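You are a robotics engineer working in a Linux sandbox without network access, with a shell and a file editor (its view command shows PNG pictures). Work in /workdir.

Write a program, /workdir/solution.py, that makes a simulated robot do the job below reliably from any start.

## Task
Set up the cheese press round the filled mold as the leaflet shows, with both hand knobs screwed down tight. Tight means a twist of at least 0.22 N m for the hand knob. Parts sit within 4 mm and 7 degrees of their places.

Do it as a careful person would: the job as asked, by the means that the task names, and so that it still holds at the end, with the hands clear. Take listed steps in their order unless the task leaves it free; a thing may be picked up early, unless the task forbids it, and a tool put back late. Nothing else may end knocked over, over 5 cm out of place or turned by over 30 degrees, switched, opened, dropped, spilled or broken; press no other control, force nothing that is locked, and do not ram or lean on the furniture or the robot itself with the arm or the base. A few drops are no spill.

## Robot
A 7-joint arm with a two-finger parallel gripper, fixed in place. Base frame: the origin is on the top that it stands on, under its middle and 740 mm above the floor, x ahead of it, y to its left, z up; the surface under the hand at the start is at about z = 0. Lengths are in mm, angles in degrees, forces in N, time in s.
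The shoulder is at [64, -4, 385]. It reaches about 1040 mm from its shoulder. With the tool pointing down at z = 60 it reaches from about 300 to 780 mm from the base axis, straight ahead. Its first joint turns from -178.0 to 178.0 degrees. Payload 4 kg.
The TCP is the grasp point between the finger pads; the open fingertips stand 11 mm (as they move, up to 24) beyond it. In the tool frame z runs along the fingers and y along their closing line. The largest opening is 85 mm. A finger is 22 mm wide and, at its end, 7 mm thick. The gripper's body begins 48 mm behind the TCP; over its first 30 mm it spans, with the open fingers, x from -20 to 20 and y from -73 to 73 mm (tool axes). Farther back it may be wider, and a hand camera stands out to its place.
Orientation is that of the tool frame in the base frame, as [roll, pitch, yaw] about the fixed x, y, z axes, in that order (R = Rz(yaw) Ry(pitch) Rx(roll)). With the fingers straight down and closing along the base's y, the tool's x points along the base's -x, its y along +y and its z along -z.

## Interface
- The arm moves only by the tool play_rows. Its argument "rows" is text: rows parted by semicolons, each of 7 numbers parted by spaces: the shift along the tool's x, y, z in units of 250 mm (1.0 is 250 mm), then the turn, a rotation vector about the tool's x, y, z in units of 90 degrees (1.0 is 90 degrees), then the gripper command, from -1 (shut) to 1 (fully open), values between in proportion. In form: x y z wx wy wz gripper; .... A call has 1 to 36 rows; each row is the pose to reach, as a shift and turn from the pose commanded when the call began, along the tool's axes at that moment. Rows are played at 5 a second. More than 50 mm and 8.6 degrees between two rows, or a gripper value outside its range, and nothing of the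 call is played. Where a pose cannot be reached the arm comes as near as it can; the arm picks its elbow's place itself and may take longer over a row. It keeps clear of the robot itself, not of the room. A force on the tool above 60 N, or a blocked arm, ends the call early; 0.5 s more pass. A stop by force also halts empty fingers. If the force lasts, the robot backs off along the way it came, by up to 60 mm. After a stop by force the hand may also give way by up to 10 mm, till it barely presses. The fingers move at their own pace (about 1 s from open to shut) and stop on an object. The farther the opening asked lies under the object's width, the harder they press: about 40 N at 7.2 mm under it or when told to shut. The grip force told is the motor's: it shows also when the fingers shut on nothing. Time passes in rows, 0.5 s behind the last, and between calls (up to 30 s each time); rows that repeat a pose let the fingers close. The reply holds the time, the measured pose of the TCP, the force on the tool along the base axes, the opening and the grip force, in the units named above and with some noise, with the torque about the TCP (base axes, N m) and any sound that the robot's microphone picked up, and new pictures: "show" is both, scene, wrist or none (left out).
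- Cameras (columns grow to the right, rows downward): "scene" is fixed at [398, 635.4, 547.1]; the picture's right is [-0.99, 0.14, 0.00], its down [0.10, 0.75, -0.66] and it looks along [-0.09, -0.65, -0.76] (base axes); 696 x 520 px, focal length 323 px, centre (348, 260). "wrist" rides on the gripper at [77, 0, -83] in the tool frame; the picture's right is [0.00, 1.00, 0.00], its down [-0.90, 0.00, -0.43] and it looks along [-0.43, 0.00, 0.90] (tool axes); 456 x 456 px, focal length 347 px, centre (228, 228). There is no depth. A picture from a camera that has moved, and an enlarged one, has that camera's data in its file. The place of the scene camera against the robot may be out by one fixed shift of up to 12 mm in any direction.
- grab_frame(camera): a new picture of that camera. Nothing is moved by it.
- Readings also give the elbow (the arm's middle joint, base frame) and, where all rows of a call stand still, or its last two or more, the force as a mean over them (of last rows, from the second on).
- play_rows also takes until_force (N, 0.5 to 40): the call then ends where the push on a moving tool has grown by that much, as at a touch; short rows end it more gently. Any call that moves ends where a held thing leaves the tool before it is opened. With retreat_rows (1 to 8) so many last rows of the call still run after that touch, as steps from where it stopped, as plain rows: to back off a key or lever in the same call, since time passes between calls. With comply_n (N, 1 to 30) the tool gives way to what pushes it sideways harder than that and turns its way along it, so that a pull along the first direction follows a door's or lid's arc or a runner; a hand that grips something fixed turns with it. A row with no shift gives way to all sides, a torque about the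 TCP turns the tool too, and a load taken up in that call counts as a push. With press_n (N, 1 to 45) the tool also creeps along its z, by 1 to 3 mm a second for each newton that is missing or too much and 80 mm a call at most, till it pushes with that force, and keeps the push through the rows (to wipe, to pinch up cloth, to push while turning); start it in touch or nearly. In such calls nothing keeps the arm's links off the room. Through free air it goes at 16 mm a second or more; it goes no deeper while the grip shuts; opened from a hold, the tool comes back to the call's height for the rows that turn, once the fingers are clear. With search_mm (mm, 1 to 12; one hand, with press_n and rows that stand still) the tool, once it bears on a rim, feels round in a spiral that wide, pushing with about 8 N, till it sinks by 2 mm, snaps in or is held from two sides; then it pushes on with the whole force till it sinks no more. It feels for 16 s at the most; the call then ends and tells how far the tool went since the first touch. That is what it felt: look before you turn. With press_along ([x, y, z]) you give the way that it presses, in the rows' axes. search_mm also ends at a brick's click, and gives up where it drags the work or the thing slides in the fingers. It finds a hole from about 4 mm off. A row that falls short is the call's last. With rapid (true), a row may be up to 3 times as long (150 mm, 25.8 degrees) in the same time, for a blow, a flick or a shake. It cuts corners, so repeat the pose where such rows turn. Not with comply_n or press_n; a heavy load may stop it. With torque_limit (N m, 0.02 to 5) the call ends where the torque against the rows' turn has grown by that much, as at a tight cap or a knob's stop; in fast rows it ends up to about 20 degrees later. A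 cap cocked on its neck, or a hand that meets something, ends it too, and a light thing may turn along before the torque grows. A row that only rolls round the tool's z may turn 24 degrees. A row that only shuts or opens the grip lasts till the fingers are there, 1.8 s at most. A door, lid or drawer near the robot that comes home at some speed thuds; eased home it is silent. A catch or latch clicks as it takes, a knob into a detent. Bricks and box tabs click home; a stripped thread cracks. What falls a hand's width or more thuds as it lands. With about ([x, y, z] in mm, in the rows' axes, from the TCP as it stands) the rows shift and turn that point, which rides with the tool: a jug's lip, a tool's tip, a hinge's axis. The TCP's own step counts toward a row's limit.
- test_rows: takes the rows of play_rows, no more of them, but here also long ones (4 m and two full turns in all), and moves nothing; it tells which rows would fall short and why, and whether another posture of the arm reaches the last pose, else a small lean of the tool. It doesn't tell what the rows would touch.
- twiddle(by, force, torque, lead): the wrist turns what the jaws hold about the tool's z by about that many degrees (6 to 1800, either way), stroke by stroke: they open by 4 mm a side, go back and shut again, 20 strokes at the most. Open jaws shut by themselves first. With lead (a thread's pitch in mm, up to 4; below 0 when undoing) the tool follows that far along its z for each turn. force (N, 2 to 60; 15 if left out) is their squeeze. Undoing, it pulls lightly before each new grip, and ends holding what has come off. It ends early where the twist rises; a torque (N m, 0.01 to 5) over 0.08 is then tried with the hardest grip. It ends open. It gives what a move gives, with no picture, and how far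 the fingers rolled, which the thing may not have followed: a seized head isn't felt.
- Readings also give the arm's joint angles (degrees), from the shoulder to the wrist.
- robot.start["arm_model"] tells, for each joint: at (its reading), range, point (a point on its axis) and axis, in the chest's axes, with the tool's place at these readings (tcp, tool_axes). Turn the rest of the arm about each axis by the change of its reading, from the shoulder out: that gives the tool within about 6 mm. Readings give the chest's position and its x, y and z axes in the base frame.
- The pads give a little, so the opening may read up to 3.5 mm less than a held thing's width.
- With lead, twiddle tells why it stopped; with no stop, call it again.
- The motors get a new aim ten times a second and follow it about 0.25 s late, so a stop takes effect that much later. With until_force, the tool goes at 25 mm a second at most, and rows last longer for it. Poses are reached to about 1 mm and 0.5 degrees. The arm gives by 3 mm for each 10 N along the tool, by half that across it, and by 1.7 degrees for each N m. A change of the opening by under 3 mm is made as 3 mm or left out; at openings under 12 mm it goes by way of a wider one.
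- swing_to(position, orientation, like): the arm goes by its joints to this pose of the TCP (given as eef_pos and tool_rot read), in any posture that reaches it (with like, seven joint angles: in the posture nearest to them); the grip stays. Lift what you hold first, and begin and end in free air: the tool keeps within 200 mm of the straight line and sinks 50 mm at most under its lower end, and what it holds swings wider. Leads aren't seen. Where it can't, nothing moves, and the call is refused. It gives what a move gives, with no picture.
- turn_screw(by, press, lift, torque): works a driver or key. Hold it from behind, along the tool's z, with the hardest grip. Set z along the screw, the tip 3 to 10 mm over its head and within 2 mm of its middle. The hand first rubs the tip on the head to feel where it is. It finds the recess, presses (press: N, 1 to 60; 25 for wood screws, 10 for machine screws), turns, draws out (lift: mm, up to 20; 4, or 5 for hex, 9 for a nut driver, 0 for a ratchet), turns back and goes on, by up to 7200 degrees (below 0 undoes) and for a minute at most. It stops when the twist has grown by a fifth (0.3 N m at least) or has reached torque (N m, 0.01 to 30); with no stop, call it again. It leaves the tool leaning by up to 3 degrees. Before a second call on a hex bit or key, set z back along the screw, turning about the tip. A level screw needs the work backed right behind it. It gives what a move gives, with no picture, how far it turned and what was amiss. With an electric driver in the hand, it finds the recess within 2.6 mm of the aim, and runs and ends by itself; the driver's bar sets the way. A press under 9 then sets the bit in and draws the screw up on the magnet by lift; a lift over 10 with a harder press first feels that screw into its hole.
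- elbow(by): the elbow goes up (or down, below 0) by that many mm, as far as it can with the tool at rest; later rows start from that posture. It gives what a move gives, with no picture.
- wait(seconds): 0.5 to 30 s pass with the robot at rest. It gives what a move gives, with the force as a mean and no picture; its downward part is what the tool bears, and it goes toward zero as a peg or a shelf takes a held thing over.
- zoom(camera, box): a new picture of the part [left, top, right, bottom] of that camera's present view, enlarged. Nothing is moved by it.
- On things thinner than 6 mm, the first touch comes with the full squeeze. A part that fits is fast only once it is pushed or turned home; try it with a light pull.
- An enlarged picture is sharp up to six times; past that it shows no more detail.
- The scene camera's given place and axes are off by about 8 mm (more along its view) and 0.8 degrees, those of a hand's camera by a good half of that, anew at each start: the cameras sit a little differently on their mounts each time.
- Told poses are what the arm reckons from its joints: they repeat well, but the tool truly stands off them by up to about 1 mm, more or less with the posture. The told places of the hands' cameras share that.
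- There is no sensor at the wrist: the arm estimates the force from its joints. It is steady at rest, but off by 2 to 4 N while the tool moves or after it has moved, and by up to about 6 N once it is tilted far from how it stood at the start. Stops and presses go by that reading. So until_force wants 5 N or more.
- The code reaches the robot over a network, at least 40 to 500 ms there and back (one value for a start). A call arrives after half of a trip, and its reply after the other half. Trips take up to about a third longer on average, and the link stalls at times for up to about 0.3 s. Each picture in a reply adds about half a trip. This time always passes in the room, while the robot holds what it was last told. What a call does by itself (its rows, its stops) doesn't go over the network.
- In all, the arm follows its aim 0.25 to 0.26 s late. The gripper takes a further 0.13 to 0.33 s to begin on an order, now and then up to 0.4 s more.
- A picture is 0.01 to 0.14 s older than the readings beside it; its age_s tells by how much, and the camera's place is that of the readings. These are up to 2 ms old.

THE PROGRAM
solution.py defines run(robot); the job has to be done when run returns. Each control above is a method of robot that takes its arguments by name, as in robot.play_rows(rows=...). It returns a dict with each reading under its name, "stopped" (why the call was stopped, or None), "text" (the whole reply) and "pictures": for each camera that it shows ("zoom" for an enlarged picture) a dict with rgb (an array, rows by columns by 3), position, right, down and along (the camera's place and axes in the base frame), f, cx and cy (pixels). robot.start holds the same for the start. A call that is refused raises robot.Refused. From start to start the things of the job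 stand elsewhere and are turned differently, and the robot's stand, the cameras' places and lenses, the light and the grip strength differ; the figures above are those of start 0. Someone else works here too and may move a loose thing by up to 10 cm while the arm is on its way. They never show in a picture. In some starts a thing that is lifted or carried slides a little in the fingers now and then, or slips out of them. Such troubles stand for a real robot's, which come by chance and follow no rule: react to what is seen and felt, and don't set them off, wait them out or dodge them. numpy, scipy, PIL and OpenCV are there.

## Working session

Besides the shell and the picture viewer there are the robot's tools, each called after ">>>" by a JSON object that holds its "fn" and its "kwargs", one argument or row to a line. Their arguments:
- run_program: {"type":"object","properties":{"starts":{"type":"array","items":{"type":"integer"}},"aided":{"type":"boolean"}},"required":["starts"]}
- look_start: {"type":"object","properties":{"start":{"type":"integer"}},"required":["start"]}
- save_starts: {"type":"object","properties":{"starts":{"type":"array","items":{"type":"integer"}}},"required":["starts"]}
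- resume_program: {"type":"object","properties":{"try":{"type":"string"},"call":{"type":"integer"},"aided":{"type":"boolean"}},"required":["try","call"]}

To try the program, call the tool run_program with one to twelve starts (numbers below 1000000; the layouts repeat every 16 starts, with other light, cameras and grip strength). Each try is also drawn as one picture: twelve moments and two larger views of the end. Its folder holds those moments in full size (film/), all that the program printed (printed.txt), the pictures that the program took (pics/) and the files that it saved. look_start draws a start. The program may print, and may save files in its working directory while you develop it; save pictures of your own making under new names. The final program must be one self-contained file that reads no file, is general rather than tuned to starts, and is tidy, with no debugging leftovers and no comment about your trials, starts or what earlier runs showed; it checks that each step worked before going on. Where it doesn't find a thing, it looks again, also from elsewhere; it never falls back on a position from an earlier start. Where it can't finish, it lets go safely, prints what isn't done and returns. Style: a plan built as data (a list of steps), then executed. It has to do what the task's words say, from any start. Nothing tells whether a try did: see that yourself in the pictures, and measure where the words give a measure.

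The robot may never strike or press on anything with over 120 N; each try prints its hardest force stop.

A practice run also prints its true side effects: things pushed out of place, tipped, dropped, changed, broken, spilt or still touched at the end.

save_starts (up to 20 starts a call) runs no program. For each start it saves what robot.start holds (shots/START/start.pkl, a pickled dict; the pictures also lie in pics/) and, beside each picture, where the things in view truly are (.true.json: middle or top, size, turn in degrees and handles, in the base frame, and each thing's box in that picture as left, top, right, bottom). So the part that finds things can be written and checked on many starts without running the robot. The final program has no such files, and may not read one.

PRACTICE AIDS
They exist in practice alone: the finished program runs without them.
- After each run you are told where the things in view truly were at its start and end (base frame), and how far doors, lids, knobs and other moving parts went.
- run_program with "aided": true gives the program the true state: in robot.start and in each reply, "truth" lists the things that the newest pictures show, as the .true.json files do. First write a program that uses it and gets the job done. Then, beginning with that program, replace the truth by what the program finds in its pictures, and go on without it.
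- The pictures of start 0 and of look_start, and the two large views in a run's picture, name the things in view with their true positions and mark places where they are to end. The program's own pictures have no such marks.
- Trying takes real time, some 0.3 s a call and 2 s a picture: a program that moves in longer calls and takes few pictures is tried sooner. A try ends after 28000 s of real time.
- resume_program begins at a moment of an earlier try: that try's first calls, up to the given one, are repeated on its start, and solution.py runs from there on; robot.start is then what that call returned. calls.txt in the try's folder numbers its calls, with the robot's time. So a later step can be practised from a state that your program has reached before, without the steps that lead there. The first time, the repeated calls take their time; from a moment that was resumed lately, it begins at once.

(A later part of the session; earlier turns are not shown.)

```bash
cd /workdir/dev && cat src/c_vision.py
```

```text
# ---------------------------------------------------------------- seeing

# Ranges of log(red / green), log(blue / green) and log(green), each less the table's.
COLOURS = {
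    "table": ((-0.16, 0.11), (-0.11, 0.11), (-9.0, 9.0)),
    "wood": ((0.24, 0.80), (-0.7, 0.03), (-0.6, 9.0)),
    "steel": ((0.11, 0.52), (-0.22, 0.22), (-0.9, 9.0)),
    "cream": ((0.12, 0.46), (-0.38, 0.2), (-0.1, 9.0)),
    "white": ((0.10, 0.40), (-0.1, 0.2), (-0.15, 9.0)),
    "black": ((0.10, 0.55), (-0.25, 0.25), (-9.0, -0.15)),
    "blue": ((-9.0, 0.10), (0.17, 9.0), (-9.0, 9.0)),
    "green": ((-9.0, 0.05), (-9.0, -0.15), (-9.0, 9.0)),
    "brown": ((0.40, 9.0), (-9.0, 0.0), (-9.0, 0.3)),
}


def camera_pose(picture):
    pose = shift(picture["position"])
    axes = np.stack([picture["right"], picture["down"], picture["along"]], 1)
    pose[:3, :3] = Rotation.from_matrix(axes).as_matrix()
    return pose


def sample(image, pixels, outside=0.0):
    flat = np.asarray(pixels, np.float32).reshape(-1, pixels.shape[-2], 2)
    values = cv2.remap(image, flat, None, cv2.INTER_LINEAR, borderValue=outside)
    return values.reshape(pixels.shape[:-1] + image.shape[2:])


class View:
    """A picture with its camera, its colours and the pixels that known things cover."""

    def __init__(self, picture, mount=np.eye(4)):
        self.camera = camera_pose(picture) @ mount
        self.focal = picture["f"]
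        self.centre = np.array([picture["cx"], picture["cy"]]) - 0.5
        self.rgb = cv2.GaussianBlur(picture["rgb"].astype(np.float32), (0, 0), 0.8)
        red, green, blue = np.log(self.rgb + 4).transpose(2, 0, 1)
        tone = np.stack([red - green, blue - green, green], -1)
        table = (np.abs(tone[..., 0] + 0.22) < 0.15) & (np.abs(tone[..., 1] + 0.14) < 0.14)
        usual = np.float32([-0.18, -0.15, 4.65])
        self.tone = tone - (np.median(tone[table], 0) if table.mean() > 0.02 else usual)
        self.clear = np.ones(green.shape, np.float32)
        self.clear[:3] = self.clear[-3:] = self.clear[:, :3] = self.clear[:, -3:] = 0
        self.maps = {}

    @property
    def eye(self):
        return origin(self.camera)

    def project(self, points, camera=None):
        camera = self.camera if camera is None else camera
        local = (points - origin(camera)) @ camera[:3, :3]
        return local[..., :2] / np.maximum(local[..., 2:], 1.0) * self.focal + self.centre

    def on_plane(self, pixel, height):
        ray = self.camera[:3, :3] @ np.append((pixel - self.centre) / self.focal, 1.0)
        return self.eye + ray * (height - self.eye[2]) / min(ray[2], -1e-3)

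    def scale(self, point):
        """Pixels to the millimetre at a point."""
        return self.focal / max((point - self.eye) @ self.camera[:3, 2], 30.0)

    def hull_mask(self, points, margin):
        mask = np.zeros_like(self.clear)
        points = points[(points - self.eye) @ self.camera[:3, 2] > 10]
        if len(points) > 2:
            hull = cv2.convexHull(np.round(self.project(points)).astype(np.int32))
            cv2.fillConvexPoly(mask, hull, 1)
            cv2.polylines(mask, [hull], True, 1, max(2 * margin, 1))
        return mask

    def cover(self, points, margin=3):
        """Leaves out the pixels in the hull of some points."""
        self.clear *= 1 - self.hull_mask(points, margin)

    def cover_dark(self, points, margin):
        """Leaves out the dark pixels in the hull of some points."""
        dark = cv2.morphologyEx(np.float32(self.tone[..., 2] < -0.45), cv2.MORPH_CLOSE, np.ones((15, 15)))
        self.clear *= 1 - self.hull_mask(points, margin) * cv2.dilate(dark, np.ones((2 * margin + 1,) * 2))

    def keep_only(self, points):
        """Leaves out the pixels outside the hull of some points."""
        self.clear *= self.hull_mask(points, 0)

    def colour(self, name):
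        """How well each pixel has a colour, from 0 to 1."""
        if name not in self.maps:
            low, high = np.float32(COLOURS[name]).T
            depth = np.minimum(self.tone - low, high - self.tone) / np.float32([0.06, 0.06, 0.2])
            self.maps[name] = np.clip(depth.min(-1) + 0.5, 0, 1)
            if name == "green":
                self.maps[name] = filled_blobs(self.maps[name])
        return self.maps[name]

    def chart(self, image, frame, xs, ys):
        """A map of the picture laid on a frame's x-y plane; not-a-number where it is unseen."""
        pixels = self.project(apply(frame, vec(*np.meshgrid(xs, ys))))
        return np.where(sample(self.clear, pixels) > 0.5, sample(image, pixels), np.nan)


def filled_blobs(image):
    """Closes the gaps between a spring's coils."""
    mask = cv2.morphologyEx(np.uint8(image > 0.5), cv2.MORPH_CLOSE, np.ones((5, 5), np.uint8))
    filled = np.zeros(image.shape, np.float32)
    for contour in cv2.findContours(mask, cv2.RETR_EXTERNAL, cv2.CHAIN_APPROX_SIMPLE)[0]:
        cv2.fillConvexPoly(filled, cv2.convexHull(contour), 1.0)
    return cv2.GaussianBlur(filled, (0, 0), 0.8)


def trace(view, edges_of, pose, camera=None):
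    """A shape's edges with their pixels and their outward normals in a picture."""
    camera = view.camera if camera is None else camera
    edges = edges_of(origin(inverse(pose) @ camera))
    pixels = view.project(apply(pose, edges.points), camera)
    ahead = view.project(apply(pose, edges.points + 0.1 * edges.tangents), camera)
    normals = unit(ahead - pixels)[:, ::-1] * [1, -1]
    inward = ((pixels - pixels[edges.outer].mean(0)) * normals).sum(1) < 0
    return edges, pixels, np.where(inward[:, None], -normals, normals)


def scan(view, kind, poses, offsets, band, on_table):
    """The best of some poses, each tried at all offsets, by the colours at its silhouette."""
    own, table = view.colour(kind.colour), view.colour("table")
    best = Thing(kind, poses[0], -1.0)
    for pose in poses:
        edges, _, normals = trace(view, outline(kind), pose)
        pixels = view.project(apply(pose, edges.points[edges.outer]) + offsets[:, None])
        step = normals[edges.outer] * max(2.3, band * view.scale(origin(pose)))
        inner, outer = pixels - step, pixels + step
        beyond = 1 - sample(own, outer)
        if on_table:
            beyond = np.maximum(0.6 * beyond, sample(table, outer))
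        seen = sample(view.clear, inner) * sample(view.clear, outer)
        least = (0.6 if on_table else 0.25) * seen.shape[1]
        scores = (seen * sample(own, inner) * beyond).sum(1) / np.maximum(seen.sum(1), least)
        ranks = scores - 1e-4 * np.linalg.norm(offsets, axis=1)
        k = np.argmax(ranks)
        if ranks[k] > best.score:
            best = Thing(kind, shift(offsets[k]) @ pose, ranks[k])
    return best


def nearest_edges(image, pixels, normals, reach):
    """How far along each normal the plainest edge lies, and how strong it is."""
    steps = span(reach + 1, 0.5)
    line = pixels[:, None] + steps[:, None] * normals[:, None]
    sideways = (normals[:, ::-1] * [1, -1])[:, None]
    profile = sum(sample(image, line + s * sideways) for s in (-1.2, 0, 1.2)) / 3
    profile = profile.reshape(len(pixels), len(steps), -1)
    slope = np.linalg.norm(profile[:, 2:] - profile[:, :-2], axis=2)
    before, here, after = slope[:, :-2], slope[:, 1:-1], slope[:, 2:]
    steps = steps[2:-2]
    peaks = here * ((here >= before) & (here >= after))
    pick = np.arange(len(pixels)), np.argmax(peaks * np.exp(-(steps / reach) ** 2), 1)
    curve = np.minimum((before - 2 * here + after)[pick], -1e-6)
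    return steps[pick[1]] + np.clip((before - after)[pick] / curve, -1, 1) / 4, peaks[pick]


def fit(views, edges_of, pose, frame, spread, reaches, mount_spread=(0,) * 6, by_colour=None):
    """Draws a shape's edges onto those of the pictures.

    The pose may shift and turn in the given frame, and the camera on its mount, each by about
    its spread. Gives the pose, the mount's correction and the share of the edges that agree.
    """
    spread = np.array([*spread, *mount_spread], float)
    free = np.flatnonzero(spread)
    images = [v.rgb if by_colour is None else 100 * v.colour(by_colour) for v in views]
    relative = inverse(frame) @ pose

    def traces(x):
        moved = frame @ nudge(x[:6]) @ relative
        return [trace(v, edges_of, moved, v.camera @ nudge(x[6:])) for v in views]

    x = np.zeros(12)
    for reach in reaches:
        now = traces(x)
        found = [nearest_edges(image, *t[1:], reach) for image, t in zip(images, now)]
        gaps, strengths = np.concatenate(found, 1)
        seen = np.concatenate([t[0].seen * sample(v.clear, t[1]) for v, t in zip(views, now)])
        weights = seen * np.clip((strengths - 2.5) / 8, 0, 1)
        slopes = np.stack([np.concatenate([((m[1] - t[1]) * t[2]).sum(1) / 0.01 for m, t in
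                                           zip(traces(x + 0.01 * np.eye(12)[k]), now)])
                           for k in free], 1)
        step, width = np.zeros(len(free)), max(reach / 3, 0.6)
        for _ in range(8):
            trust = weights / (1 + ((gaps - slopes @ step) / width) ** 2) ** 2 / width ** 2
            step = np.linalg.solve(slopes.T @ (trust[:, None] * slopes) + np.diag(spread[free] ** -2),
                                   slopes.T @ (trust * gaps) - x[free] / spread[free] ** 2)
        x[free] += step
    agree = (weights > 0.2) & (np.abs(gaps - slopes @ step) < (1.2 if by_colour is None else 2.5))
    share = agree.sum() / max((seen > 0.5).sum(), 20)
    return frame @ nudge(x[:6]) @ relative, nudge(x[6:]), share


def fit_thing(views, thing, frame, spread, reach):
    """A thing's pose to a fraction of a pixel; reach is how far off it may be."""
    pixels = max(reach * views[0].scale(thing.middle), 2.5)
    pose, _, share = fit(views, outline(thing.kind), thing.pose, frame, spread,
                         np.geomspace(pixels, 2.0, 5),
                         by_colour="green" if thing.kind is SPRING else None)
    return Thing(thing.kind, pose, share)


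def fit_on_table(views, thing, reach):
    """As fit_thing, for a thing that rests on something level."""
    turning = 0.0 if thing.tilt in (0, 180) and thing.kind is not BAR else reach if thing.kind is BAR else 4 * reach
    return fit_thing(views, thing, shift(thing.middle), (reach, reach, 0.35, 0, 0, turning), reach)


def edge_scan(view, kind, poses, offsets, count):
    """Of some poses, each tried at all offsets, the few whose edges lie best on the picture's."""
    image = 100 * view.colour(kind.colour) if kind is SPRING else view.rgb
    found = []
    for pose in poses:
        edges, _, normals = trace(view, outline(kind), pose)
        pixels = view.project(apply(pose, edges.points[edges.seen]) + offsets[:, None])
        step = 1.5 * normals[edges.seen]
        contrast = (sample(image, pixels + step) - sample(image, pixels - step)).reshape(*pixels.shape[:2], -1)
        seen = sample(view.clear, pixels)
        strength = np.clip((np.linalg.norm(contrast, axis=2) - 4) / 20, 0, 1)
        scores = (seen * strength).sum(1) / np.maximum(seen.sum(1), 0.25 * seen.shape[1])
        found += [Thing(kind, shift(offsets[k]) @ pose, scores[k]) for k in np.argsort(-scores)[:12]]
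    picked = []
    for thing in sorted(found, key=lambda t: -t.score):
        if all(mismatch(thing, other) > 3 for other in picked) and len(picked) < count:
            picked.append(thing)
    return picked


def colour_share(view, thing):
    """How much of a thing's silhouette has the thing's colour just inside it."""
    edges, pixels, normals = trace(view, outline(thing.kind), thing.pose)
    inner = (pixels - normals * max(1.5, 1.5 * view.scale(thing.middle)))[edges.outer]
    seen = sample(view.clear, inner)
    return (seen * sample(view.colour(thing.kind.colour), inner)).sum() / max(seen.sum(), 8)


def find_in_fingers(view, held):
    """A held thing's pose. It may have slid, mostly downwards, and swung between the pads."""
    kind, expected = held.kind, view.tool @ held.pose
    pivot = view.tool @ shift([0, 0, fingertip(kind.grip_width) - 8])
    loose = 1.0 * (kind is BAR or kind.grip_offset > 0)
    sags = [0.0, 5.0 * np.sign(held.pose[1, 3])] if kind.grip_offset else [0.0]
    poses = pivot @ turn(vec(*grid(sags, span(15, 2.5)))) @ inverse(pivot) @ expected
    x, z = grid(span(10, 0.75), np.arange(-9, 25, 0.75))
    down = np.arange(0, 25, 0.75)[:, None] * -UP
    guesses = (edge_scan(view, kind, poses, vec(x, 0, z) @ view.tool[:3, :3].T, 4)
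               + edge_scan(view, kind, poses[np.abs(grid(sags, span(15, 2.5))[1]) < 1], down, 3))
    found = [fit_thing([view], Thing(kind, expected), pivot, (1, 0.5, 1, 1 + loose, 1.5, loose), 1.5)]
    found += [fit_thing([view], guess, pivot, (1.5, 0.5, 2, 1 + loose, 2, loose), 1.5) for guess in guesses]
    ranks = []
    for thing in found:
        change = inverse(pivot) @ thing.pose @ inverse(expected) @ pivot
        thing.score = np.sqrt(thing.score * max(scan(view, kind, [thing.pose], np.zeros((1, 3)), 1.5, False).score, 0))
        ranks.append(thing.score - 0.025 * abs(change[0, 3]) - 0.003 * abs(change[2, 3])
                     - 0.008 * abs(rotation_vector(change)[1]) - 0.08 * (thing is not found[0]))
    return found[np.argmax(ranks)]


def match_on_table(view, kind, place, radius, tilt=0):
    """The likeliest pose of a thing that rests on the table within a radius of a place."""
    coarse = min(6.0, kind.radius / 3)
    step = 6.0 if kind.half_length else 15.0 if tilt % 180 else 360.0
    poses = resting(kind, place, np.arange(0, 360 if kind is KNOB else 180, step), tilt)
    rough = scan(view, kind, poses, vec(*grid(*[span(radius, coarse)] * 2)), coarse, True)
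    poses = resting(kind, rough.middle, rough.heading + span(0.75 * step * (step < 360), step / 4), tilt)
    return scan(view, kind, poses, vec(*grid(*[span(7.5, 1.5)] * 2)), 7.0 if kind is BOARD else 2.2, True)


def verified(views, thing):
    """A thing fitted to all pictures that show its place, scored by its edges and its colours there."""
    points = apply(thing.pose, hull_points(thing.kind))
    shown = np.array([sample(v.clear, v.project(points)).mean() for v in views])
    views = [v for v, share in zip(views, shown) if share >= min(0.6, shown.max())]
    thing = fit_on_table(views, thing, 3.0)
    offsets = vec(*grid(*[span(1.5, 1.5)] * 2))
    colours = np.mean([scan(v, thing.kind, [thing.pose], offsets, 2.2, True).score for v in views])
    return Thing(thing.kind, thing.pose, np.sqrt(max(thing.score * colours, 0)))


def likeliest_rest(views, kind, place):
    """Which way up a thing lies near a place, from pictures taken from different sides."""
    found = [verified(views, match_on_table(view, kind, place, 30, tilt))
             for tilt in (0, *kind.tilts) for view in views]
    note("rests", [(t.tilt, round(float(t.score), 2)) for t in found])
    return max(found, key=lambda t: t.score)


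def sightings(view, kind, least=0.45, tilts=()):
    """All things of a kind that a picture shows on the table, the plainest first."""
    mask = np.uint8(view.colour(kind.colour) * view.clear > 0.5)
    mask = cv2.morphologyEx(mask, cv2.MORPH_CLOSE, np.ones((3, 3), np.uint8))
    _, _, stats, centres = cv2.connectedComponentsWithStats(mask)
    size = max(kind.half_length, kind.radius)
    found = []
    for area, centre in zip(stats[1:, cv2.CC_STAT_AREA], centres[1:]):
        place = view.on_plane(centre, sum(kind.body) / 2)
        slant = unit(view.eye - place)[2]
        share = area / view.scale(place) ** 2 / (np.pi * size * kind.radius) / slant
        if 0.25 < share < 12 and slant > 0.3 and np.hypot(*place[:2]) < 1200:
            found += [match_on_table(view, kind, place, 0.5 * size + 10 * min(share, 6), tilt)
                      for tilt in (0, *tilts)]
    return sorted((t for t in found if t.score > least), key=lambda t: -t.score)


def shows_gone(view, thing):
    """Whether a picture shows bare table where a thing is thought to be."""
    points = apply(thing.pose, hull_points(thing.kind))
    pixels = view.project(points + 0.25 * (thing.middle - points))
    return (sample(view.clear, pixels) * sample(view.colour("table"), pixels)).mean() > 0.6


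def lug_heading(view, pan):
    """The heading of one of the six lugs in the pan, from where its floor is not smooth."""
    angles = np.radians(np.arange(0, 360, 1.5))
    ring = vec(np.cos(angles), np.sin(angles))
    pixels = view.project(origin(pan.pose) + np.stack([ring * r + [0, 0, z] for r, z in
                                                       ((53, 4), (54.5, 6), (56, 8), (57.5, 9))]))
    shade = sample(np.ascontiguousarray(view.tone[..., 2]), pixels)
    rough = np.abs(2 * shade - np.roll(shade, 4, 1) - np.roll(shade, -4, 1))
    seen = sample(view.clear, pixels)
    seen = seen * np.roll(seen, 4, 1) * np.roll(seen, -4, 1)
    rough = np.minimum(rough, 0.3)
    rough = (rough - (rough * seen).sum() / max(seen.sum(), 1)) * seen
    return np.degrees(np.angle((rough * np.exp(6j * angles)).sum())) / 6


def table_charts(views, frame, xs, ys, colour):
    """For each cell of the table, the most that any picture shows of a colour there."""
    return np.fmax.reduce([v.chart(v.colour(colour), frame, xs, ys) for v in views])


def find_wall(views, board):
    """How far the table is seen to go on behind the board."""
    xs, ys = span(600, 10), np.arange(0, 800, 5.0)
    rows = (table_charts(views, board, xs, ys, "table") > 0.7).sum(1) > 8
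    return ys[rows].max() if rows.any() else 0.0


def find_leaflet(views, board):
    """The frame at the middle of the leaflet's foot: paper behind it, table before and beside."""
    cell, half = 5.0, LEAFLET_WIDTH / 2
    xs, ys = span(900, cell), span(700, cell)
    paper, table = (np.nan_to_num(table_charts(views, board, xs, ys, colour))
                    for colour in ("white", "table"))
    paper = np.float32(paper * (1 - table))
    x, y = np.meshgrid(span(260, cell), span(80, cell))
    best = 0.0, None
    for heading in span(15, 1.5):
        u, v = apply(turn([0, 0, -heading]), vec(x, y))[..., :2].transpose(2, 0, 1)
        strips = ((paper, (np.abs(u) < half) & (v > 0) & (v < 15)),
                  (table, (np.abs(u) < half) & (v < 0) & (v > -15)),
                  (table, (np.abs(np.abs(u) - half - 15) < 15) & (np.abs(v) < 15)))
        score = np.prod([cv2.filter2D(np.float32(image), -1, np.float32(strip / strip.sum()))
                         for image, strip in strips], 0)
        row, column = np.unravel_index(np.argmax(score), score.shape)
        if score[row, column] > best[0]:
            best = score[row, column], board @ nudge([xs[column], ys[row], 0, 0, 0, heading])
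    return best
```

```bash
cd /workdir/dev && cat src/d_arm.py src/e_room.py
```

```text
# ---------------------------------------------------------------- the arm

WIDE = 85.0                     # the largest opening
FINGER_HALF_WIDTH = 11.0
MOST_ROWS, ROW_TURN = 36, 7.5
MOST_SWIVEL = 135.0             # of the camera's side away from straight out
PLATE = (vec(10.0, 40.0, 87.0), vec(106.0, 172.0, 15.0))    # the stand: middle, half sizes
POSTS = ((0.0, 0.0, 80.0, 0.0, 80.0), (60.0, 0.0, 50.0, 100.0, 430.0),
         (-55.0, 172.0, 30.0, 100.0, 1200.0))               # x, y, radius, bottom, top


def fingertip(opening):
    """How far the fingertips stand beyond the TCP."""
    return np.interp(opening, [0, 20, 40, 60, 72, 85], [24.0, 24.2, 22.6, 18.9, 15.8, 11.0])


def hand_balls(opening):
    """Balls (x, y, z, radius) in the tool frame that fill the gripper, camera and wrist."""
    half, tip = opening / 2, fingertip(opening)
    finger = [(x, half + 3.5, tip - 3.5, 3.5) for x in (-7.5, 0, 7.5)]
    finger += [(x, half + 7, tip - z, 7) for x in (-5, 5) for z in (12, 22, 32)]
    finger += [(x, y, z, 14) for x in (-7, 7) for y, z in
               ((half + 14, tip - 48), (half / 2 + 37, tip - 70), (half / 4 + 49, tip - 92))]
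    finger += [(0, 20, -70, 22), (55, 25, -175, 25)]
    body = [(0, 0, z, 44) for z in (-112, -140, -170, -205, -240, -275, -310)]
    body += [(80, 0, -101, 25), (50, 0, -118, 13), (-42, 0, -97, 25)]
    return np.concatenate([finger, np.array(finger) * [1, -1, 1, 1], body])


def cover_hand(view, opening, margin):
    """Leaves the fingers and their links out of a picture of the hand camera."""
    half, tip = opening / 2, fingertip(opening)
    finger = np.concatenate([corners([-11, 11], [half, half + 7], [tip]),
                             corners([-11, 11], [half, half + 14], [tip - 7, tip - 40])])
    links = np.concatenate([corners([-19, 19], [half, half + 30], [tip - 36]),
                            corners([-20, 20], [0, 73], [-50, -70])])
    for side in ([1, 1, 1], [1, -1, 1]):
        view.cover(apply(view.tool, finger * side), margin)
        view.cover_dark(apply(view.tool, links * side), margin)


def thing_balls(kind):
    """Balls in a thing's frame that mark its outer edges."""
    if kind.half_length:
        points = corners(np.linspace(-1, 1, 13) * (kind.half_length - 9), [-9, 9], [9])
        return np.column_stack([points, np.full(len(points), 9.0)])
    ring = spokes(int(8 + kind.radius / 2.5)) * (kind.radius - 5)
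    points = np.concatenate([ring + [0, 0, z] for z in (5, kind.body[1] - 5)])
    return np.column_stack([points, np.full(len(points), 5.0)])


def moved_balls(pose, balls):
    points = apply(pose, balls[:, :3])
    return np.concatenate([points, np.broadcast_to(balls[:, 3:], points.shape[:-1] + (1,))], -1)


class Arm:
    """Moves the robot and keeps its latest readings."""

    def __init__(self, robot):
        self.robot = robot
        self.opening = WIDE
        self.read(robot.start)
        self.aim = self.pose    # the pose last commanded
        model = robot.start["arm_model"]
        joints = np.array(model["point"]) + robot.start["chest position"]
        self.shoulder = vec(*joints[0, :2], joints[1, 2])
        self.upper_arm, self.forearm = np.linalg.norm(joints[[3, 5]] - joints[[1, 3]], axis=1)
        self.hand_length = np.linalg.norm(np.subtract(model["tcp"], model["point"][5]))
        self.told_mount = inverse(self.pose) @ camera_pose(robot.start["pictures"]["wrist"])

    def read(self, reply):
        self.pose = shift(reply["eef_pos"])
        self.pose[:3, :3] = Rotation.from_euler("xyz", reply["tool_rot"], degrees=True).as_matrix()
        self.width = reply["gripper_width"]
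        self.joints = reply["joint angles"]
        self.force = np.array(reply["contact_force"])
        return reply

    def elbow_and_wrist(self, poses):
        wrist = origin(poses) - self.hand_length * poses[..., :3, 2]
        distance = np.linalg.norm(wrist - self.shoulder, axis=-1, keepdims=True)
        out = unit(wrist - self.shoulder)
        along = (self.upper_arm ** 2 - self.forearm ** 2 + distance ** 2) / (2 * distance)
        rise = np.sqrt(np.maximum(self.upper_arm ** 2 - along ** 2, 0))
        return self.shoulder + along * out + rise * unit(UP - out * out[..., 2:]), wrist

    def reaches(self, poses, spare=0.0):
        """Whether the arm gets to poses with its elbow up, with some millimetres to spare."""
        elbow, wrist = self.elbow_and_wrist(poses)
        out = wrist - self.shoulder
        distance = np.linalg.norm(out, axis=-1)
        return ((distance > 252 + spare) & (distance < self.upper_arm + self.forearm - 2 - spare)
                & (np.hypot(out[..., 0], out[..., 1]) > 140) & (np.abs(bearing(out)) < 115)
                & (angle_between(wrist - elbow, poses[..., :3, 2]) < 112))

    def forearm_balls(self, poses):
        elbow, wrist = self.elbow_and_wrist(poses)
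        points = wrist[..., None, :] + np.linspace(0.1, 0.9, 9)[:, None] * (elbow - wrist)[..., None, :]
        return np.concatenate([points, np.full(points.shape[:-1] + (1,), 42.0)], -1)

    def polar(self, pose):
        """Radius, bearing, height, swivel and the lean's two parts: routes are straight in these."""
        out = origin(pose) - self.shoulder
        upright = righting(-pose[:3, 2])
        swivel = wrap(bearing((upright @ pose)[:3, 0]) - bearing(out))
        lean = turn(vec(z=-bearing(out)))[:3, :3] @ -rotation_vector(upright)
        return np.array([np.hypot(*out[:2]), bearing(out), pose[2, 3], swivel, *lean[:2]])

    def polar_now(self):
        """As polar, with the swivel counted the way that the last joint is wound."""
        now = self.polar(self.aim)
        wound = self.joints[6] + self.joints[4] * np.cos(np.radians(self.joints[5]))
        now[3] = wound + wrap(now[3] - wound)
        return now

    def from_polar(self, p):
        return (shift(self.shoulder * [1, 1, 0]) @ turn(vec(z=p[..., 1])) @ shift(vec(p[..., 0], 0, p[..., 2]))
                @ turn(vec(p[..., 4], p[..., 5])) @ stance(p[..., 3]))

    def rows(self, poses):
        steps = inverse(self.aim) @ np.asarray(poses)
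        turns = rotation_vector(steps)
        for before, now in zip(turns, turns[1:]):
            if np.linalg.norm(now - before) > 180:
                now -= 360 * unit(now)
        grip = np.full((len(steps), 1), 2 * self.opening / WIDE - 1)
        numbers = np.hstack([origin(steps) / 250, turns / 90, grip])
        return "; ".join(" ".join(f"{n:.5f}" for n in row) for row in numbers)

    def can_follow(self, poses):
        picks = np.unique(np.linspace(0, len(poses) - 1, MOST_ROWS).round().astype(int))
        return "every row is in reach" in self.robot.test_rows(rows=self.rows(poses[picks]))["text"]

    def call(self, name, **arguments):
        """A control that ends at a pose of its own choosing."""
        reply = self.read(getattr(self.robot, name)(**arguments))
        self.aim = self.pose
        return reply

    def play(self, poses, **options):
        """One call. Gives whether it got to its last pose."""
        before = self.aim
        reply = self.call("play_rows", rows=self.rows(poses), **options)
        miss = np.linalg.norm(origin(self.pose) - origin(poses[-1]))
        if not reply["stopped"] and miss < 1.5:
            far = np.linalg.norm(origin(before) - origin(poses[-1])) > 20
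            self.aim = blend(poses[-1], self.pose, 0.2 * far)
        return not reply["stopped"] and miss < 6

    def follow(self, poses, pace):
        """Goes through closely spaced poses, at most pace mm a row, easing in, out and round corners."""
        while len(poses):
            rows, poses = paced(np.concatenate([[self.aim], poses]), pace)
            if not self.play(rows):
                return False
        return True

    def line(self, goal, pace=30.0):
        return self.follow(goal[None], pace)

    def arrive(self, goal):
        """As line, and takes out the sideways error that the joints' friction leaves."""
        self.line(goal)
        for _ in range(2):
            error = (origin(goal) - origin(self.pose)) * [1, 1, 0]
            if np.linalg.norm(error) > 0.45:
                self.line(shift(0.7 * error - 0.5 * UP) @ self.aim)

    def feel(self, goal, force, pace=5.0, **options):
        """Goes straight towards a pose till it touches something. Gives whether it got there."""
        count = int(np.clip(np.ceil(np.linalg.norm(origin(goal) - origin(self.aim)) / pace), 1, MOST_ROWS))
        return self.play(blend(self.aim, goal, np.arange(1, count + 1) / count), until_force=force, **options)

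    def raised(self, height):
        return shift(height * UP) @ self.aim

    def backed(self, distance):
        return self.aim @ shift([0, 0, -distance])

    def grip(self, opening):
        self.opening = float(np.clip(opening, 0, WIDE))
        self.play([self.aim] * 2)

    def swivel_to(self, swivel):
        """Rolls the hand about its own axis till the camera is on a given side."""
        rolls = np.linspace(0, self.polar_now()[3] - swivel, 40)[1:]
        return self.follow(self.aim @ turn(vec(z=rolls)), 30.0)


def blend(first, second, shares):
    """Poses on the straight way between two poses."""
    step = inverse(first) @ second
    shares = np.asarray(shares)[..., None]
    turns = rotation_vector(step)
    return first @ shift(shares * origin(step)) @ turn(shares * turns)


def paced(poses, pace):
    """One call's rows along a way, and the poses of the way that are left after them."""
    steps = inverse(poses[:-1]) @ poses[1:]
    moves = np.diff(origin(poses), axis=0)
    lengths = np.linalg.norm(moves, axis=1)
    effort = np.maximum(lengths / pace, np.linalg.norm(rotation_vector(steps), axis=1) / ROW_TURN) + 1e-6
    bends = angle_between(moves[:-1], moves[1:]) * (np.minimum(lengths[:-1], lengths[1:]) > 1)
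    ends = np.concatenate([[0], np.cumsum(np.column_stack([effort, np.append(bends / 75, 0)]))])
    total = min(ends[-1], MOST_ROWS - 4)
    count = int(np.ceil(total)) + (2 if total > 0.5 else 0)
    speeds = np.minimum(1, 0.4 * np.minimum(np.arange(count) + 1, count - np.arange(count)))
    marks = np.interp(np.cumsum(speeds) / speeds.sum() * total, ends, np.arange(len(ends)) // 2
                      + np.arange(len(ends)) % 2)
    index = np.minimum(marks.astype(int), len(steps) - 1)
    rows = blend(poses[index], poses[index + 1], marks - index)
    return np.concatenate([rows, rows[-1:]]), poses[index[-1] + 1:] if total < ends[-1] else poses[:0]


# ---------------------------------------------------------------- the room

def box_distance(points, middle, half):
    beyond = np.abs(points - middle) - half
    return np.linalg.norm(np.maximum(beyond, 0), axis=-1) + np.minimum(beyond.max(-1), 0)


def post_distance(points, x, y, radius, low, high):
    side = np.hypot(points[..., 0] - x, points[..., 1] - y) - radius
    end = np.abs(points[..., 2] - (low + high) / 2) - (high - low) / 2
    return np.hypot(np.maximum(side, 0), np.maximum(end, 0)) + np.minimum(np.maximum(side, end), 0)


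def thing_distance(points, thing):
    kind, local = thing.kind, apply(inverse(thing.pose), points)
    if kind.half_length:
        return box_distance(local, vec(z=kind.height / 2), vec(kind.half_length, kind.radius, kind.height / 2))
    if kind is FOLLOWER:
        return np.minimum(post_distance(local, 0, 0, kind.radius, *kind.body),
                          post_distance(local, 0, 0, kind.grip_width / 2, 0, kind.height))
    return post_distance(local, 0, 0, kind.radius, 0, kind.height)


def overlap(first, second):
    """Whether two things would stand in each other's way."""
    return any(thing_distance(apply(a.pose, hull_points(a.kind) * [0.7, 0.7, 0.5]), b).min() < 0
               for a, b in ((first, second), (second, first))) or np.linalg.norm(first.middle - second.middle) < 12


def stand_distance(points):
    return np.min([box_distance(points, *PLATE)] + [post_distance(points, *p) for p in POSTS], 0)


class Room:
    """What is known of the table: where things are, and what the arm must keep clear of."""

    def __init__(self):
        self.board = None       # x along the rods, y towards the wall
        self.leaflet = None     # at the middle of its foot, y towards its back
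        self.wall = None        # its distance behind the board's middle
        self.loose = []
        self.fitted = []

    def distance(self, points, but=(), stand=True):
        """From each point to the nearest thing other than the table."""
        shape, points = points.shape[:-1], points.reshape(-1, 3)
        nearest = stand_distance(points) if stand else np.full(len(points), 1000.0)
        if self.board is not None:
            local = apply(inverse(self.board), points)
            posts = [(x, 0, ROD_RADIUS + 1, 0, ROD_TOP) for x in (-ROD_OFFSET, ROD_OFFSET)]
            nearest = np.min([nearest] + [post_distance(local, *p) for p in posts], 0)
            if self.wall is not None:
                nearest = np.minimum(nearest, self.wall - local[:, 1])
        if self.leaflet is not None:
            local = apply(inverse(self.leaflet), points)
            half = vec(LEAFLET_WIDTH, LEAFLET_DEPTH, LEAFLET_HEIGHT) / 2
            face = local @ turn([-LEAFLET_LEAN, 0, 0])[:3, 1]
            nearest = np.minimum(nearest, np.maximum(box_distance(local, half * [0, 1, 1], half + 4), -face - 4))
        low = points[:, 2] < ROD_TOP + 90
        for thing in self.things():
            if thing not in but:
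                near = low & (np.abs(points[:, :2] - thing.middle[:2]).max(1) < 260)
                nearest[near] = np.minimum(nearest[near], thing_distance(points[near], thing))
        return nearest.reshape(shape)

    def clearance(self, balls, but=(), stand=True):
        return (self.distance(balls[..., :3], but, stand) - balls[..., 3]).min(-1)

    def things(self):
        return self.loose + self.fitted + ([] if self.board is None else [Thing(BOARD, self.board)])

    def stand_hulls(self):
        hulls = [PLATE[0] + PLATE[1] * corners(*[[-1, 1]] * 3)]
        for x, y, radius, low, high in POSTS:
            hulls.append(np.concatenate([spokes(12) * radius + [x, y, z] for z in np.linspace(low, high, 12)]))
        return hulls

    def rod_hulls(self):
        return [apply(self.board, np.concatenate([spokes(8) * 5.5 + [x, 0, z] for z in (BOARD_TOP, ROD_TOP)]))
                for x in (-ROD_OFFSET, ROD_OFFSET)]

    def backdrop_hulls(self):
        hulls = []
        if self.leaflet is not None:
            lean = LEAFLET_HEIGHT * np.tan(np.radians(LEAFLET_LEAN))
            side = vec(0, [0, lean, LEAFLET_DEPTH], [0, LEAFLET_HEIGHT, 0])
            hulls.append(apply(self.leaflet, np.concatenate([side + [s * LEAFLET_WIDTH / 2, 0, 0] for s in (-1, 1)])))
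        return hulls

    def press_hulls(self):
        things = self.fitted + [Thing(BOARD, self.board)]
        return self.rod_hulls() + [apply(t.pose, hull_points(t.kind)) for t in things]

    def rods_bare_from(self):
        """For each rod, the height above which nothing sits on it."""
        bare = {}
        for x in (-ROD_OFFSET, ROD_OFFSET):
            tops = [t.pose[2, 3] + t.kind.height + 0.8 * t.kind.radius for t in self.fitted
                    if np.hypot(*(t.middle - apply(self.board, vec([x]))[0])[:2]) < 10]
            if max(tops, default=0) < ROD_TOP + 10:
                bare[x] = max(tops, default=0)
        return bare


def routes(arm, room, goal, balls, margin, floor=0.0):
    """Ways to a pose for the given balls in the tool frame: up, across above everything, and down."""
    start, end = arm.polar_now(), arm.polar(goal)
    level = max(start[2], end[2])
    first, last = (np.array([np.clip(p[0], 380, 560), p[1], level, np.clip(p[3], -90, 90), *p[4:]])
                   for p in (start, end))
    upright = [1, 1, 1, 1, 0, 0]
    for vias in ([], [last], [first], [first, last], [first * upright, last * upright]):
        stops = [start, *vias, end]
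        way = np.concatenate([[start]] + [
            np.linspace(a, b, 2 + int(np.max(np.abs(b - a) / [18, 1100 / max(a[0], b[0]), 60, 7, 3, 3])))[1:]
            for a, b in zip(stops, stops[1:])])
        heights = np.arange(min(start[2], end[2]), 470, 12.0)
        trials = np.repeat(way[:, None], len(heights), 1)
        trials[..., 2] = heights
        poses = arm.from_polar(trials)
        body = moved_balls(poses, balls)
        blocked = ((room.clearance(body) < margin) | ((body[..., 2] - body[..., 3]).min(-1) < floor)
                   | (room.clearance(arm.forearm_balls(poses), stand=False) < 6) & arm.reaches(poses))
        need = np.where(blocked, heights + 12, heights[0]).max(1)
        need[[0, -1]] = np.maximum(need[[0, -1]], [start[2], end[2]])
        gone = np.append(0, np.cumsum(np.linalg.norm(np.diff(origin(poses[:, 0]), axis=0), axis=1) + 2))
        way[:, 2] = (need - 1.2 * np.abs(gone[:, None] - gone)).max(1)
        poses = np.concatenate([arm.from_polar(way), [goal]])
        if need.max() < heights[-1] and arm.reaches(poses[1:]).all():
            yield poses
```

```bash
cd /workdir/dev && sed -n 1,420p src/f_work.py
```

```text
# ---------------------------------------------------------------- the plan

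@dataclass(frozen=True)
class Step:
    action: str                 # the Worker's method that does it
    words: str
    kind: Kind = None
    place: float = 0.0          # along the line of the rods
    entry: float = 0.0          # height of the part's foot where it meets its guide
    seat: float = 0.0           # height of its foot where it comes to rest


RODS = (("first", -ROD_OFFSET), ("second", ROD_OFFSET))
PLAN = [
    Step("find_press", "press base found"),
    Step("survey", "parts found"),
    Step("add_part", "whey pan between the pins", PAN, 0.0, PIN_TOP, 33.0),
    Step("add_part", "filled mold in the pan", MOLD, 0.0, 53.0, 37.0),
    Step("add_part", "follower on the curd", FOLLOWER, 0.0, 114.0, 87.0),
    Step("add_part", "pusher block on the follower", PUSHER, 0.0, 125.0, 99.0),
    Step("add_part", "pressure bar over both rods", BAR, 0.0, ROD_TOP, 145.0),
    *(Step("add_part", f"spring on the {n} rod", SPRING, x, ROD_TOP, 163.0) for n, x in RODS),
    *(Step("add_part", f"thrust collar on the {n} rod", COLLAR, x, ROD_TOP, 197.0) for n, x in RODS),
    *(Step("add_knob", f"hand knob screwed onto the {n} rod", KNOB, x, ROD_TOP, 208.0) for n, x in RODS),
    Step("tighten", "both hand knobs tight"),
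]
PARTS = [step.kind for step in PLAN if step.kind]

# Where to look for things, in the board's frame.
LOOKOUTS = ((-320, 40), (320, 80), (0, -220), (0, 260), (-470, -220), (470, -220), (-470, 260), (560, 60))
HOVER = 70.0                    # between the look at a part and the grip on it
BAR_GRIP = 20.0                 # off the bar's middle, so that one of its holes is in view
TURNING_LEANS = (-56, 44)       # the hand's leans between which a fallen part is turned
THREAD_START, THREAD_PITCH = 215.0, 1.25
TIGHT = 0.34                    # N m
TRIES = 6


@dataclass
class Grip:
    """One way, or an array of ways, to take a thing from the table."""
    tool: np.ndarray
    thing: np.ndarray
    next_tilt: np.ndarray       # in which it can be put down from this grip, towards the camera's side
    square: np.ndarray          # it can be fitted from this grip
    cost: np.ndarray

    def pick(self, k):
        return Grip(*(np.broadcast_to(a, self.cost.shape + np.shape(a)[len(self.cost.shape):])[k]
                      for a in vars(self).values()))


def upright_grips(thing):
    kind = thing.kind
    headings = thing.heading + np.arange(0, 360, 180.0 if kind is BAR else 60.0 if kind is PAN else 7.5)
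    sides = ([BAR_GRIP, 0, -45, 45] if kind is BAR else
             [-kind.grip_offset, kind.grip_offset] if kind.grip_offset else [0])
    headings, leans, sides = grid(headings, span(64, 4), sides)
    things = shift(origin(thing.pose)) @ turn(vec(z=headings))
    bite = (kind.height - kind.grip_floor) / 2
    height = kind.grip_floor + np.maximum(bite, fingertip_drop(bite, leans))
    aside = vec(sides, 0, height) if kind is BAR else vec(0, sides, height)
    tools = things @ shift(aside) @ stance(0 * leans, leans) @ shift([0, 0, bite - fingertip(kind.grip_width)])
    square = (leans == 0) & ((sides == BAR_GRIP) | (kind is not BAR))
    return Grip(tools, things, 0 * leans, square, 100 * ~square + 2 * np.abs(leans))


def turning_grips(thing):
    """Grips across a fallen thing; the cheap ones let the hand turn it towards upright."""
    kind, bite = thing.kind, 6.0
    turns, leans, signs = grid(np.arange(0, 360, 15.0 if thing.tilt == 180 else 180.0), span(56, 4), [1, -1])
    if kind is KNOB and thing.tilt < 180:
        signs = np.where(turns == 0, 1, -1)
    things = resting(kind, thing.middle, thing.heading + turns, signs * thing.tilt)
    centres = apply(things, vec(z=[np.mean(kind.body)]))[:, 0]
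    centres[:, 2] = np.maximum(centres[:, 2], 1.5 + fingertip_drop(bite, leans))
    tools = shift(centres) @ stance(thing.heading + turns, leans) @ shift([0, 0, bite - fingertip(kind.grip_width)])
    tilts = signs * (90 if thing.tilt == 180 else 0)
    ends = leans + tilts - signs * thing.tilt
    turned = (TURNING_LEANS[0] <= ends) & (ends <= TURNING_LEANS[1])
    strain = np.abs(leans - np.mean(TURNING_LEANS)) + turned * np.abs(ends - np.mean(TURNING_LEANS)) * 1.5
    return Grip(tools, things, np.where(turned, tilts, signs * thing.tilt), np.zeros(len(tools), bool),
                np.where(turned, 0.5 * strain, 200 + strain))


def fingertip_drop(bite, leans):
    """How far a leaning finger's lowest corner lies under the point that it grips."""
    return bite * np.cos(np.radians(leans)) + FINGER_HALF_WIDTH * np.abs(np.sin(np.radians(leans)))


class Worker:
    def __init__(self, robot):
        self.robot = robot
        self.arm = Arm(robot)
        self.room = Room()
        self.mount = np.eye(4)  # the hand camera's true pose in its told one
        self.held = None        # with its pose in the tool frame
        self.grip = None        # by which it was taken
        self.overviews = []
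        self.last_place = None  # of the part in hand or in mind
        self.tumbled = set()    # the kinds of which a part may have fallen over

    # ------------------------------------------------------------ looking and travelling

    def look(self, fingers_margin=4):
        picture = self.robot.grab_frame(camera="wrist")["pictures"]["wrist"]
        view = View(picture, self.mount)
        view.tool = camera_pose(picture) @ inverse(self.arm.told_mount)
        onto_readings = shift(origin(self.arm.pose) - origin(view.tool))
        view.tool, view.camera = onto_readings @ view.tool, onto_readings @ view.camera
        cover_hand(view, self.arm.width, fingers_margin)
        return view

    def look_at_table(self):
        """A picture in which only loose things and the table are left."""
        view = self.look()
        for hull in self.room.stand_hulls() + self.room.backdrop_hulls() + self.room.press_hulls():
            view.cover(hull)
        return view

    def balls(self):
        balls = [hand_balls(self.arm.width), hand_balls(self.arm.opening)]
        if self.held:
            return np.concatenate([balls[0], moved_balls(self.held.pose, thing_balls(self.held.kind))])
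        return np.concatenate(balls)

    def floor(self):
        """How high to stay on the way: above all loose things, wherever they may be moved to."""
        if self.room.leaflet is None:
            return LEAFLET_HEIGHT + 20
        return max([t.kind.height for t in self.room.loose], default=0) + 15

    def travel(self, goal):
        """Goes to a pose. Gives False, without moving, where there is no way."""
        for margin in (18.0, 8.0):
            for way in routes(self.arm, self.room, goal, self.balls(), margin, self.floor()):
                if self.arm.can_follow(way):
                    if not self.arm.follow(way, 30.0 if self.held else 42.0):
                        raise Setback("the way was cut short")
                    return True
        return False

    def travel_to_any(self, goals, costs, tries=6):
        """Goes to the cheapest of some poses that it can get to, and gives that one's index."""
        for k in np.argsort(costs)[:tries]:
            if np.isfinite(costs[k]) and self.travel(goals[k]):
                return k
        raise Setback("found no way there")

    def swivels(self, poses):
        wrist = self.arm.elbow_and_wrist(poses)[1]
        return wrap(bearing(poses[..., :3, 0]) - bearing(wrist - self.arm.shoulder))

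    def room_for(self, poses, balls, but=(), spare=0.0):
        """The clearance at each pose; minus infinity where the arm can't take the pose."""
        clearance = np.full(len(poses), -np.inf)
        able = self.arm.reaches(poses, spare) & (np.abs(self.swivels(poses)) < MOST_SWIVEL)
        if able.any():
            clearance[able] = np.minimum(self.room.clearance(moved_balls(poses[able], balls), but),
                                         self.room.clearance(self.arm.forearm_balls(poses[able]), but, False))
        return clearance

    def aim_at(self, point, distance, swivel=0.0, lean=-20.0, past_things=False):
        """Brings a point into the middle of the hand camera's view."""
        headings, leans, distances = grid(span(180, 15)[1:], np.arange(-55, 40, 10.0),
                                          distance * np.array([0.8, 1.0, 1.2]))
        poses = stance(headings, leans)
        camera = poses @ self.arm.told_mount
        eyes = point - distances[:, None] * camera[:, :3, 2]
        poses = shift(eyes - origin(camera)) @ poses
        sight = point + np.linspace(0.05, 1, 30)[:, None] * (eyes - point)[:, None]
        good = ((self.room_for(poses, self.balls(), spare=10) > 25) & (camera[:, 2, 2] < -0.65)
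                & (poses[:, 2, 3] > self.floor() + 30) & (poses[:, 2, 3] < 440))
        gaps = self.room.distance(sight[:, 6:]) if past_things else stand_distance(sight)
        costs = (np.abs(leans - lean) + 0.2 * np.abs(self.swivels(poses) - swivel)
                 + 60 * np.abs(distances / distance - 1) + 60 * (gaps.min(1) < 15))
        self.travel_to_any(poses, np.where(good, costs, np.inf))

    # ------------------------------------------------------------ finding the press and the parts

    def guesses_at_press(self):
        """Places where the press may be: as the scene camera shows it, then all round."""
        view = View(self.robot.grab_frame(camera="scene")["pictures"]["scene"])
        for thing in sightings(view, BOARD, 0.35)[:2]:
            yield thing.middle
        for heading in (0, 45, -45, 90, -90):
            yield apply(turn([0, 0, heading]), vec([460.0]))[0]

    def find_press(self, step=None):
        for guess in self.guesses_at_press():
            self.aim_at(guess, 470.0)
            found = sightings(self.look(25), BOARD, 0.55)
            if found:
                pose = found[0].pose
                self.room.board = pose @ turn([0, 0, 180 * (origin(inverse(pose))[1] > 0)])
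                if self.calibrate():
                    return
        raise Setback("the press base was not found")

    def calibrate(self):
        """Finds the camera's place on its mount together with the press, from several sides."""
        views = []
        for swivel, lean in ((-110, -25), (-40, -5), (40, -15), (110, -25)):
            self.aim_at(origin(self.room.board) + [0, 0, 60], 410.0, swivel, lean)
            views.append(self.look(20))
        board, spread = self.room.board, (15, 15, 0.7, 0, 0, 3)
        for edges_of, reaches, colour in ((press_outline({}), (24, 24, 16, 10, 6), "wood"),
                                          (press_outline({}), (5, 3, 2), None),
                                          (press_outline(self.room.rods_bare_from()), (5, 4, 3, 2, 2), None)):
            board[2, 3] = 0
            board, change, share = fit(views, edges_of, board, board, spread, reaches,
                                       (5, 5, 6, 0.5, 0.5, 0.5), colour)
            self.mount = self.mount @ change
            for view in views:
                view.camera = view.camera @ change
        self.room.board = board
        self.overviews = views
        return share > 0.6

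    def still_loose(self, kind):
        """How many things of a kind must be lying on the table."""
        away = self.room.fitted + [self.held] * bool(self.held)
        return PARTS.count(kind) - sum(t.kind is kind for t in away)

    def missing(self, kind):
        return sum(t.kind is kind for t in self.room.loose) < self.still_loose(kind)

    def take_stock(self, views, sure=()):
        """Brings the list of loose things up to date with some pictures."""
        kinds = [kind for kind in dict.fromkeys(PARTS) if self.still_loose(kind) > 0]
        things = [verified(views, t) for view in views for kind in kinds
                  for t in sightings(view, kind, tilts=kind.tilts * (kind in self.tumbled))]
        things = [t for t in things if t.score > 0.5]
        things += [t for t in self.room.loose if not any(shows_gone(view, t) for view in views)]
        kept = list(sure)
        for thing in sorted(things, key=lambda t: -t.score):
            apart = not any(overlap(thing, t) for t in kept)
            if apart and sum(t.kind is thing.kind for t in kept) < self.still_loose(thing.kind):
                kept.append(thing)
        self.room.loose = kept

    def lookout(self, spot):
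        return apply(self.room.board, vec([spot[0]], [spot[1]]))[0]

    def survey(self, step=None):
        """Finds the wall, the leaflet and the parts."""
        room = self.room
        self.last_place = origin(room.board)
        for count, spot in enumerate(LOOKOUTS):
            try:
                self.aim_at(self.lookout(spot), 540.0)
            except Setback:
                continue
            self.overviews.append(self.look())
            if count == 0:
                continue
            room.wall = find_wall(self.overviews, room.board)
            score, leaflet = find_leaflet(self.overviews, room.board)
            if score > 0.45:
                room.leaflet = leaflet
                for view in self.overviews:
                    for hull in room.stand_hulls() + room.backdrop_hulls() + room.press_hulls():
                        view.cover(hull)
                room.loose = []
                self.take_stock(self.overviews)
                if len(room.loose) == len(PARTS):
                    return
        if room.leaflet is None:
            raise Setback("the leaflet was not found")

    def search(self, kind):
        """Looks for a part, first round the place where it was last and then all over the table."""
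        near = self.last_place * [1, 1, 0]
        spots = sorted((self.lookout(s) for s in LOOKOUTS), key=lambda p: np.linalg.norm(p - near))
        for swivel in (0, 100, -100):
            for point, distance in [(near, 400.0)] + [(p, 500.0) for p in spots]:
                try:
                    self.aim_at(point, distance, swivel, past_things=True)
                except Setback:
                    continue
                self.take_stock([self.look_at_table()])
                if not self.missing(kind):
                    return
            self.tumbled.add(kind)
        if not any(t.kind is kind for t in self.room.loose):
            raise Setback(f"no {kind.name} was found")

    def examine(self, thing):
        """Finds from two sides which way up a part lies."""
        views = []
        for swivel in (75, -75):
            self.aim_at(thing.middle, 250.0, swivel, 5.0, past_things=True)
            views.append(self.look_at_table())
        self.note_place(thing, likeliest_rest(views, thing.kind, thing.middle), views[-1])

    def note_place(self, thing, seen, view):
        """Takes over what a close look has shown of a part and its neighbours."""
        self.room.loose.remove(thing)
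        if seen.score < 0.4:
            self.take_stock([view])
            raise self.mishap(thing, f"the {thing.kind.name} is not where it was")
        thing.pose, thing.score = seen.pose, 1.0
        self.take_stock([view], [thing])

    def mishap(self, thing, words):
        self.last_place = thing.middle
        self.tumbled.add(thing.kind)
        return Setback(words)

    # ------------------------------------------------------------ picking up

    def grips(self, thing):
        """The ways to grip a thing, with an infinite cost where there is no room."""
        grips = turning_grips(thing) if thing.tilt else upright_grips(thing)
        tools, balls = grips.tool, hand_balls(min(thing.kind.grip_width + 20, WIDE))
        clearance = np.min([self.room_for(tools @ shift([0, 0, -back]), balls, [thing]) - margin
                            for back, margin in ((0, 0), (HOVER / 2, 0), (HOVER, 6))], 0)
        body = moved_balls(tools, balls[balls[:, 2] < -20])
        good = (clearance > 3) & ((body[..., 2] - body[..., 3]).min(1) > 4) & self.arm.reaches(shift(30 * UP) @ tools)
        costs = (grips.cost + 0.1 * np.abs(self.swivels(tools)) - 3 * np.clip(clearance, 0, 16)
                 + 12 * ~self.arm.reaches(tools, 8))
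        grips.cost = np.where(good, costs, np.inf)
        return grips

    def measure(self, thing):
        """A close look at a part on the table."""
        view = self.look_at_table()
        match = match_on_table(view, thing.kind, thing.middle, 20, thing.tilt)
        if thing.tilt % 180 and match.score > 0.4:
            match.pose = resting(thing.kind, match.middle, thing.heading, thing.tilt)
        seen = fit_on_table([view], match, 2.5)
        note("measured", thing.kind.name, match.score, seen.score, seen.middle - thing.middle)
        if thing.kind is PAN:
            seen.pose = shift(origin(seen.pose)) @ turn(vec(z=lug_heading(view, seen)))
        self.note_place(thing, Thing(thing.kind, seen.pose, match.score), view)

    def hover_over(self, thing):
        """Goes to where the fingers point at a part, and measures it there. Gives the grip."""
        for count in range(5):
            grips = self.grips(thing)
            hovers = grips.tool @ shift([0, 0, -HOVER])
            errors = inverse(self.arm.pose) @ hovers
            here = (np.linalg.norm(origin(errors), axis=1) < 12) & (np.abs(rotation_vector(errors)).max(1) < 6)
            costs = grips.cost - 15 * here
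            k = np.argmin(costs)
            if count and here[k] and np.isfinite(costs[k]):
                self.arm.line(hovers[k])
                return grips.pick(k)
            self.travel_to_any(hovers, costs)
            self.measure(thing)
        raise Setback(f"found no grip on the {thing.kind.name}")

    def reach_for(self, thing):
        """Brings the open fingers round a part. Gives the grip."""
        arm, kind = self.arm, thing.kind
        arm.opening = min(kind.grip_width + 20, WIDE)
        grip = self.hover_over(thing)
        hover = arm.aim
        arrived = arm.feel(grip.tool, 9.0)
        view = self.look()
        seen = fit_on_table([view], Thing(kind, grip.thing), 1.2)
        note("before closing", arrived, seen.score, colour_share(view, seen), origin(seen.pose) - origin(grip.thing))
        if not arrived or seen.score < 0.3 or colour_share(view, seen) < 0.3:
            arm.line(hover)
            raise self.mishap(thing, f"the {kind.name} is not between the fingers")
        goal = seen.pose @ inverse(grip.thing) @ grip.tool
        if np.linalg.norm(origin(goal) - origin(arm.pose)) > 1:
            arm.line(goal)
        grip.thing = seen.pose
        return grip

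    def holds(self, kind):
        return max(kind.grip_width - 5, 1.0) < self.arm.width < kind.grip_width + 3

    def pick_up(self, thing):
        """Grips a part and lifts it a little."""
        arm, kind = self.arm, thing.kind
        self.grip = self.reach_for(thing)
        arm.grip(0)
        note("gripped", kind.name, arm.width, self.grip.square, self.grip.next_tilt)
        if not self.holds(kind):
            arm.grip(kind.grip_width + 20)
            arm.line(arm.backed(HOVER))
            raise self.mishap(thing, f"the fingers did not shut on the {kind.name}")
        relative = inverse(arm.pose) @ self.grip.thing
        relative[1, 3] = np.sign(relative[1, 3]) * kind.grip_offset
        self.room.loose.remove(thing)
        self.held = Thing(kind, relative)
        lifts = np.concatenate([vec(z=[25.0])] + [spokes(12) * r + 25 * UP for r in (10, 20, 35, 50)])
        poses = shift(lifts) @ arm.aim
        above = apply(poses, moved_balls(relative, thing_balls(kind))[:, :3]) * [1, 1, 0] + PLATE[0] * UP
        free = (box_distance(above, *PLATE).min(1) > 18) & (self.room_for(poses, self.balls()) > 2)
        if not arm.line(poses[np.argmax(free)], 10.0):
            raise Setback(f"the {kind.name} did not come up")

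    def fetch(self, kind):
        """Gets a part into a square grip, setting it upright or in an easier place first if need be."""
        for _ in range(6):
            if not self.held:
                if self.missing(kind):
                    self.search(kind)
                thing = next(t for t in self.room.loose if t.kind is kind)
                if kind in self.tumbled and kind.tilts:
                    self.examine(thing)
                self.pick_up(thing)
            if self.grip.square:
                return
            self.set_aside()
        raise Setback(f"found no square grip on the {kind.name}")

    # ------------------------------------------------------------ putting down

    def check_grip(self, view):
        """Finds how the part sits in the fingers now."""
        kind, expected = self.held.kind, view.tool @ self.held.pose
        pivot = view.tool @ shift([0, 0, fingertip(kind.grip_width) - 8])
        loose = 1.0 * (kind is BAR or kind.grip_offset > 0)
        best = fit_thing([view], Thing(kind, expected), pivot, (1, 0.5, 1, 1, 1.5, loose), 1.5)
        scores = [best.score]
        poses = pivot @ turn(vec(y=span(15, 2.5))) @ inverse(pivot) @ expected
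```

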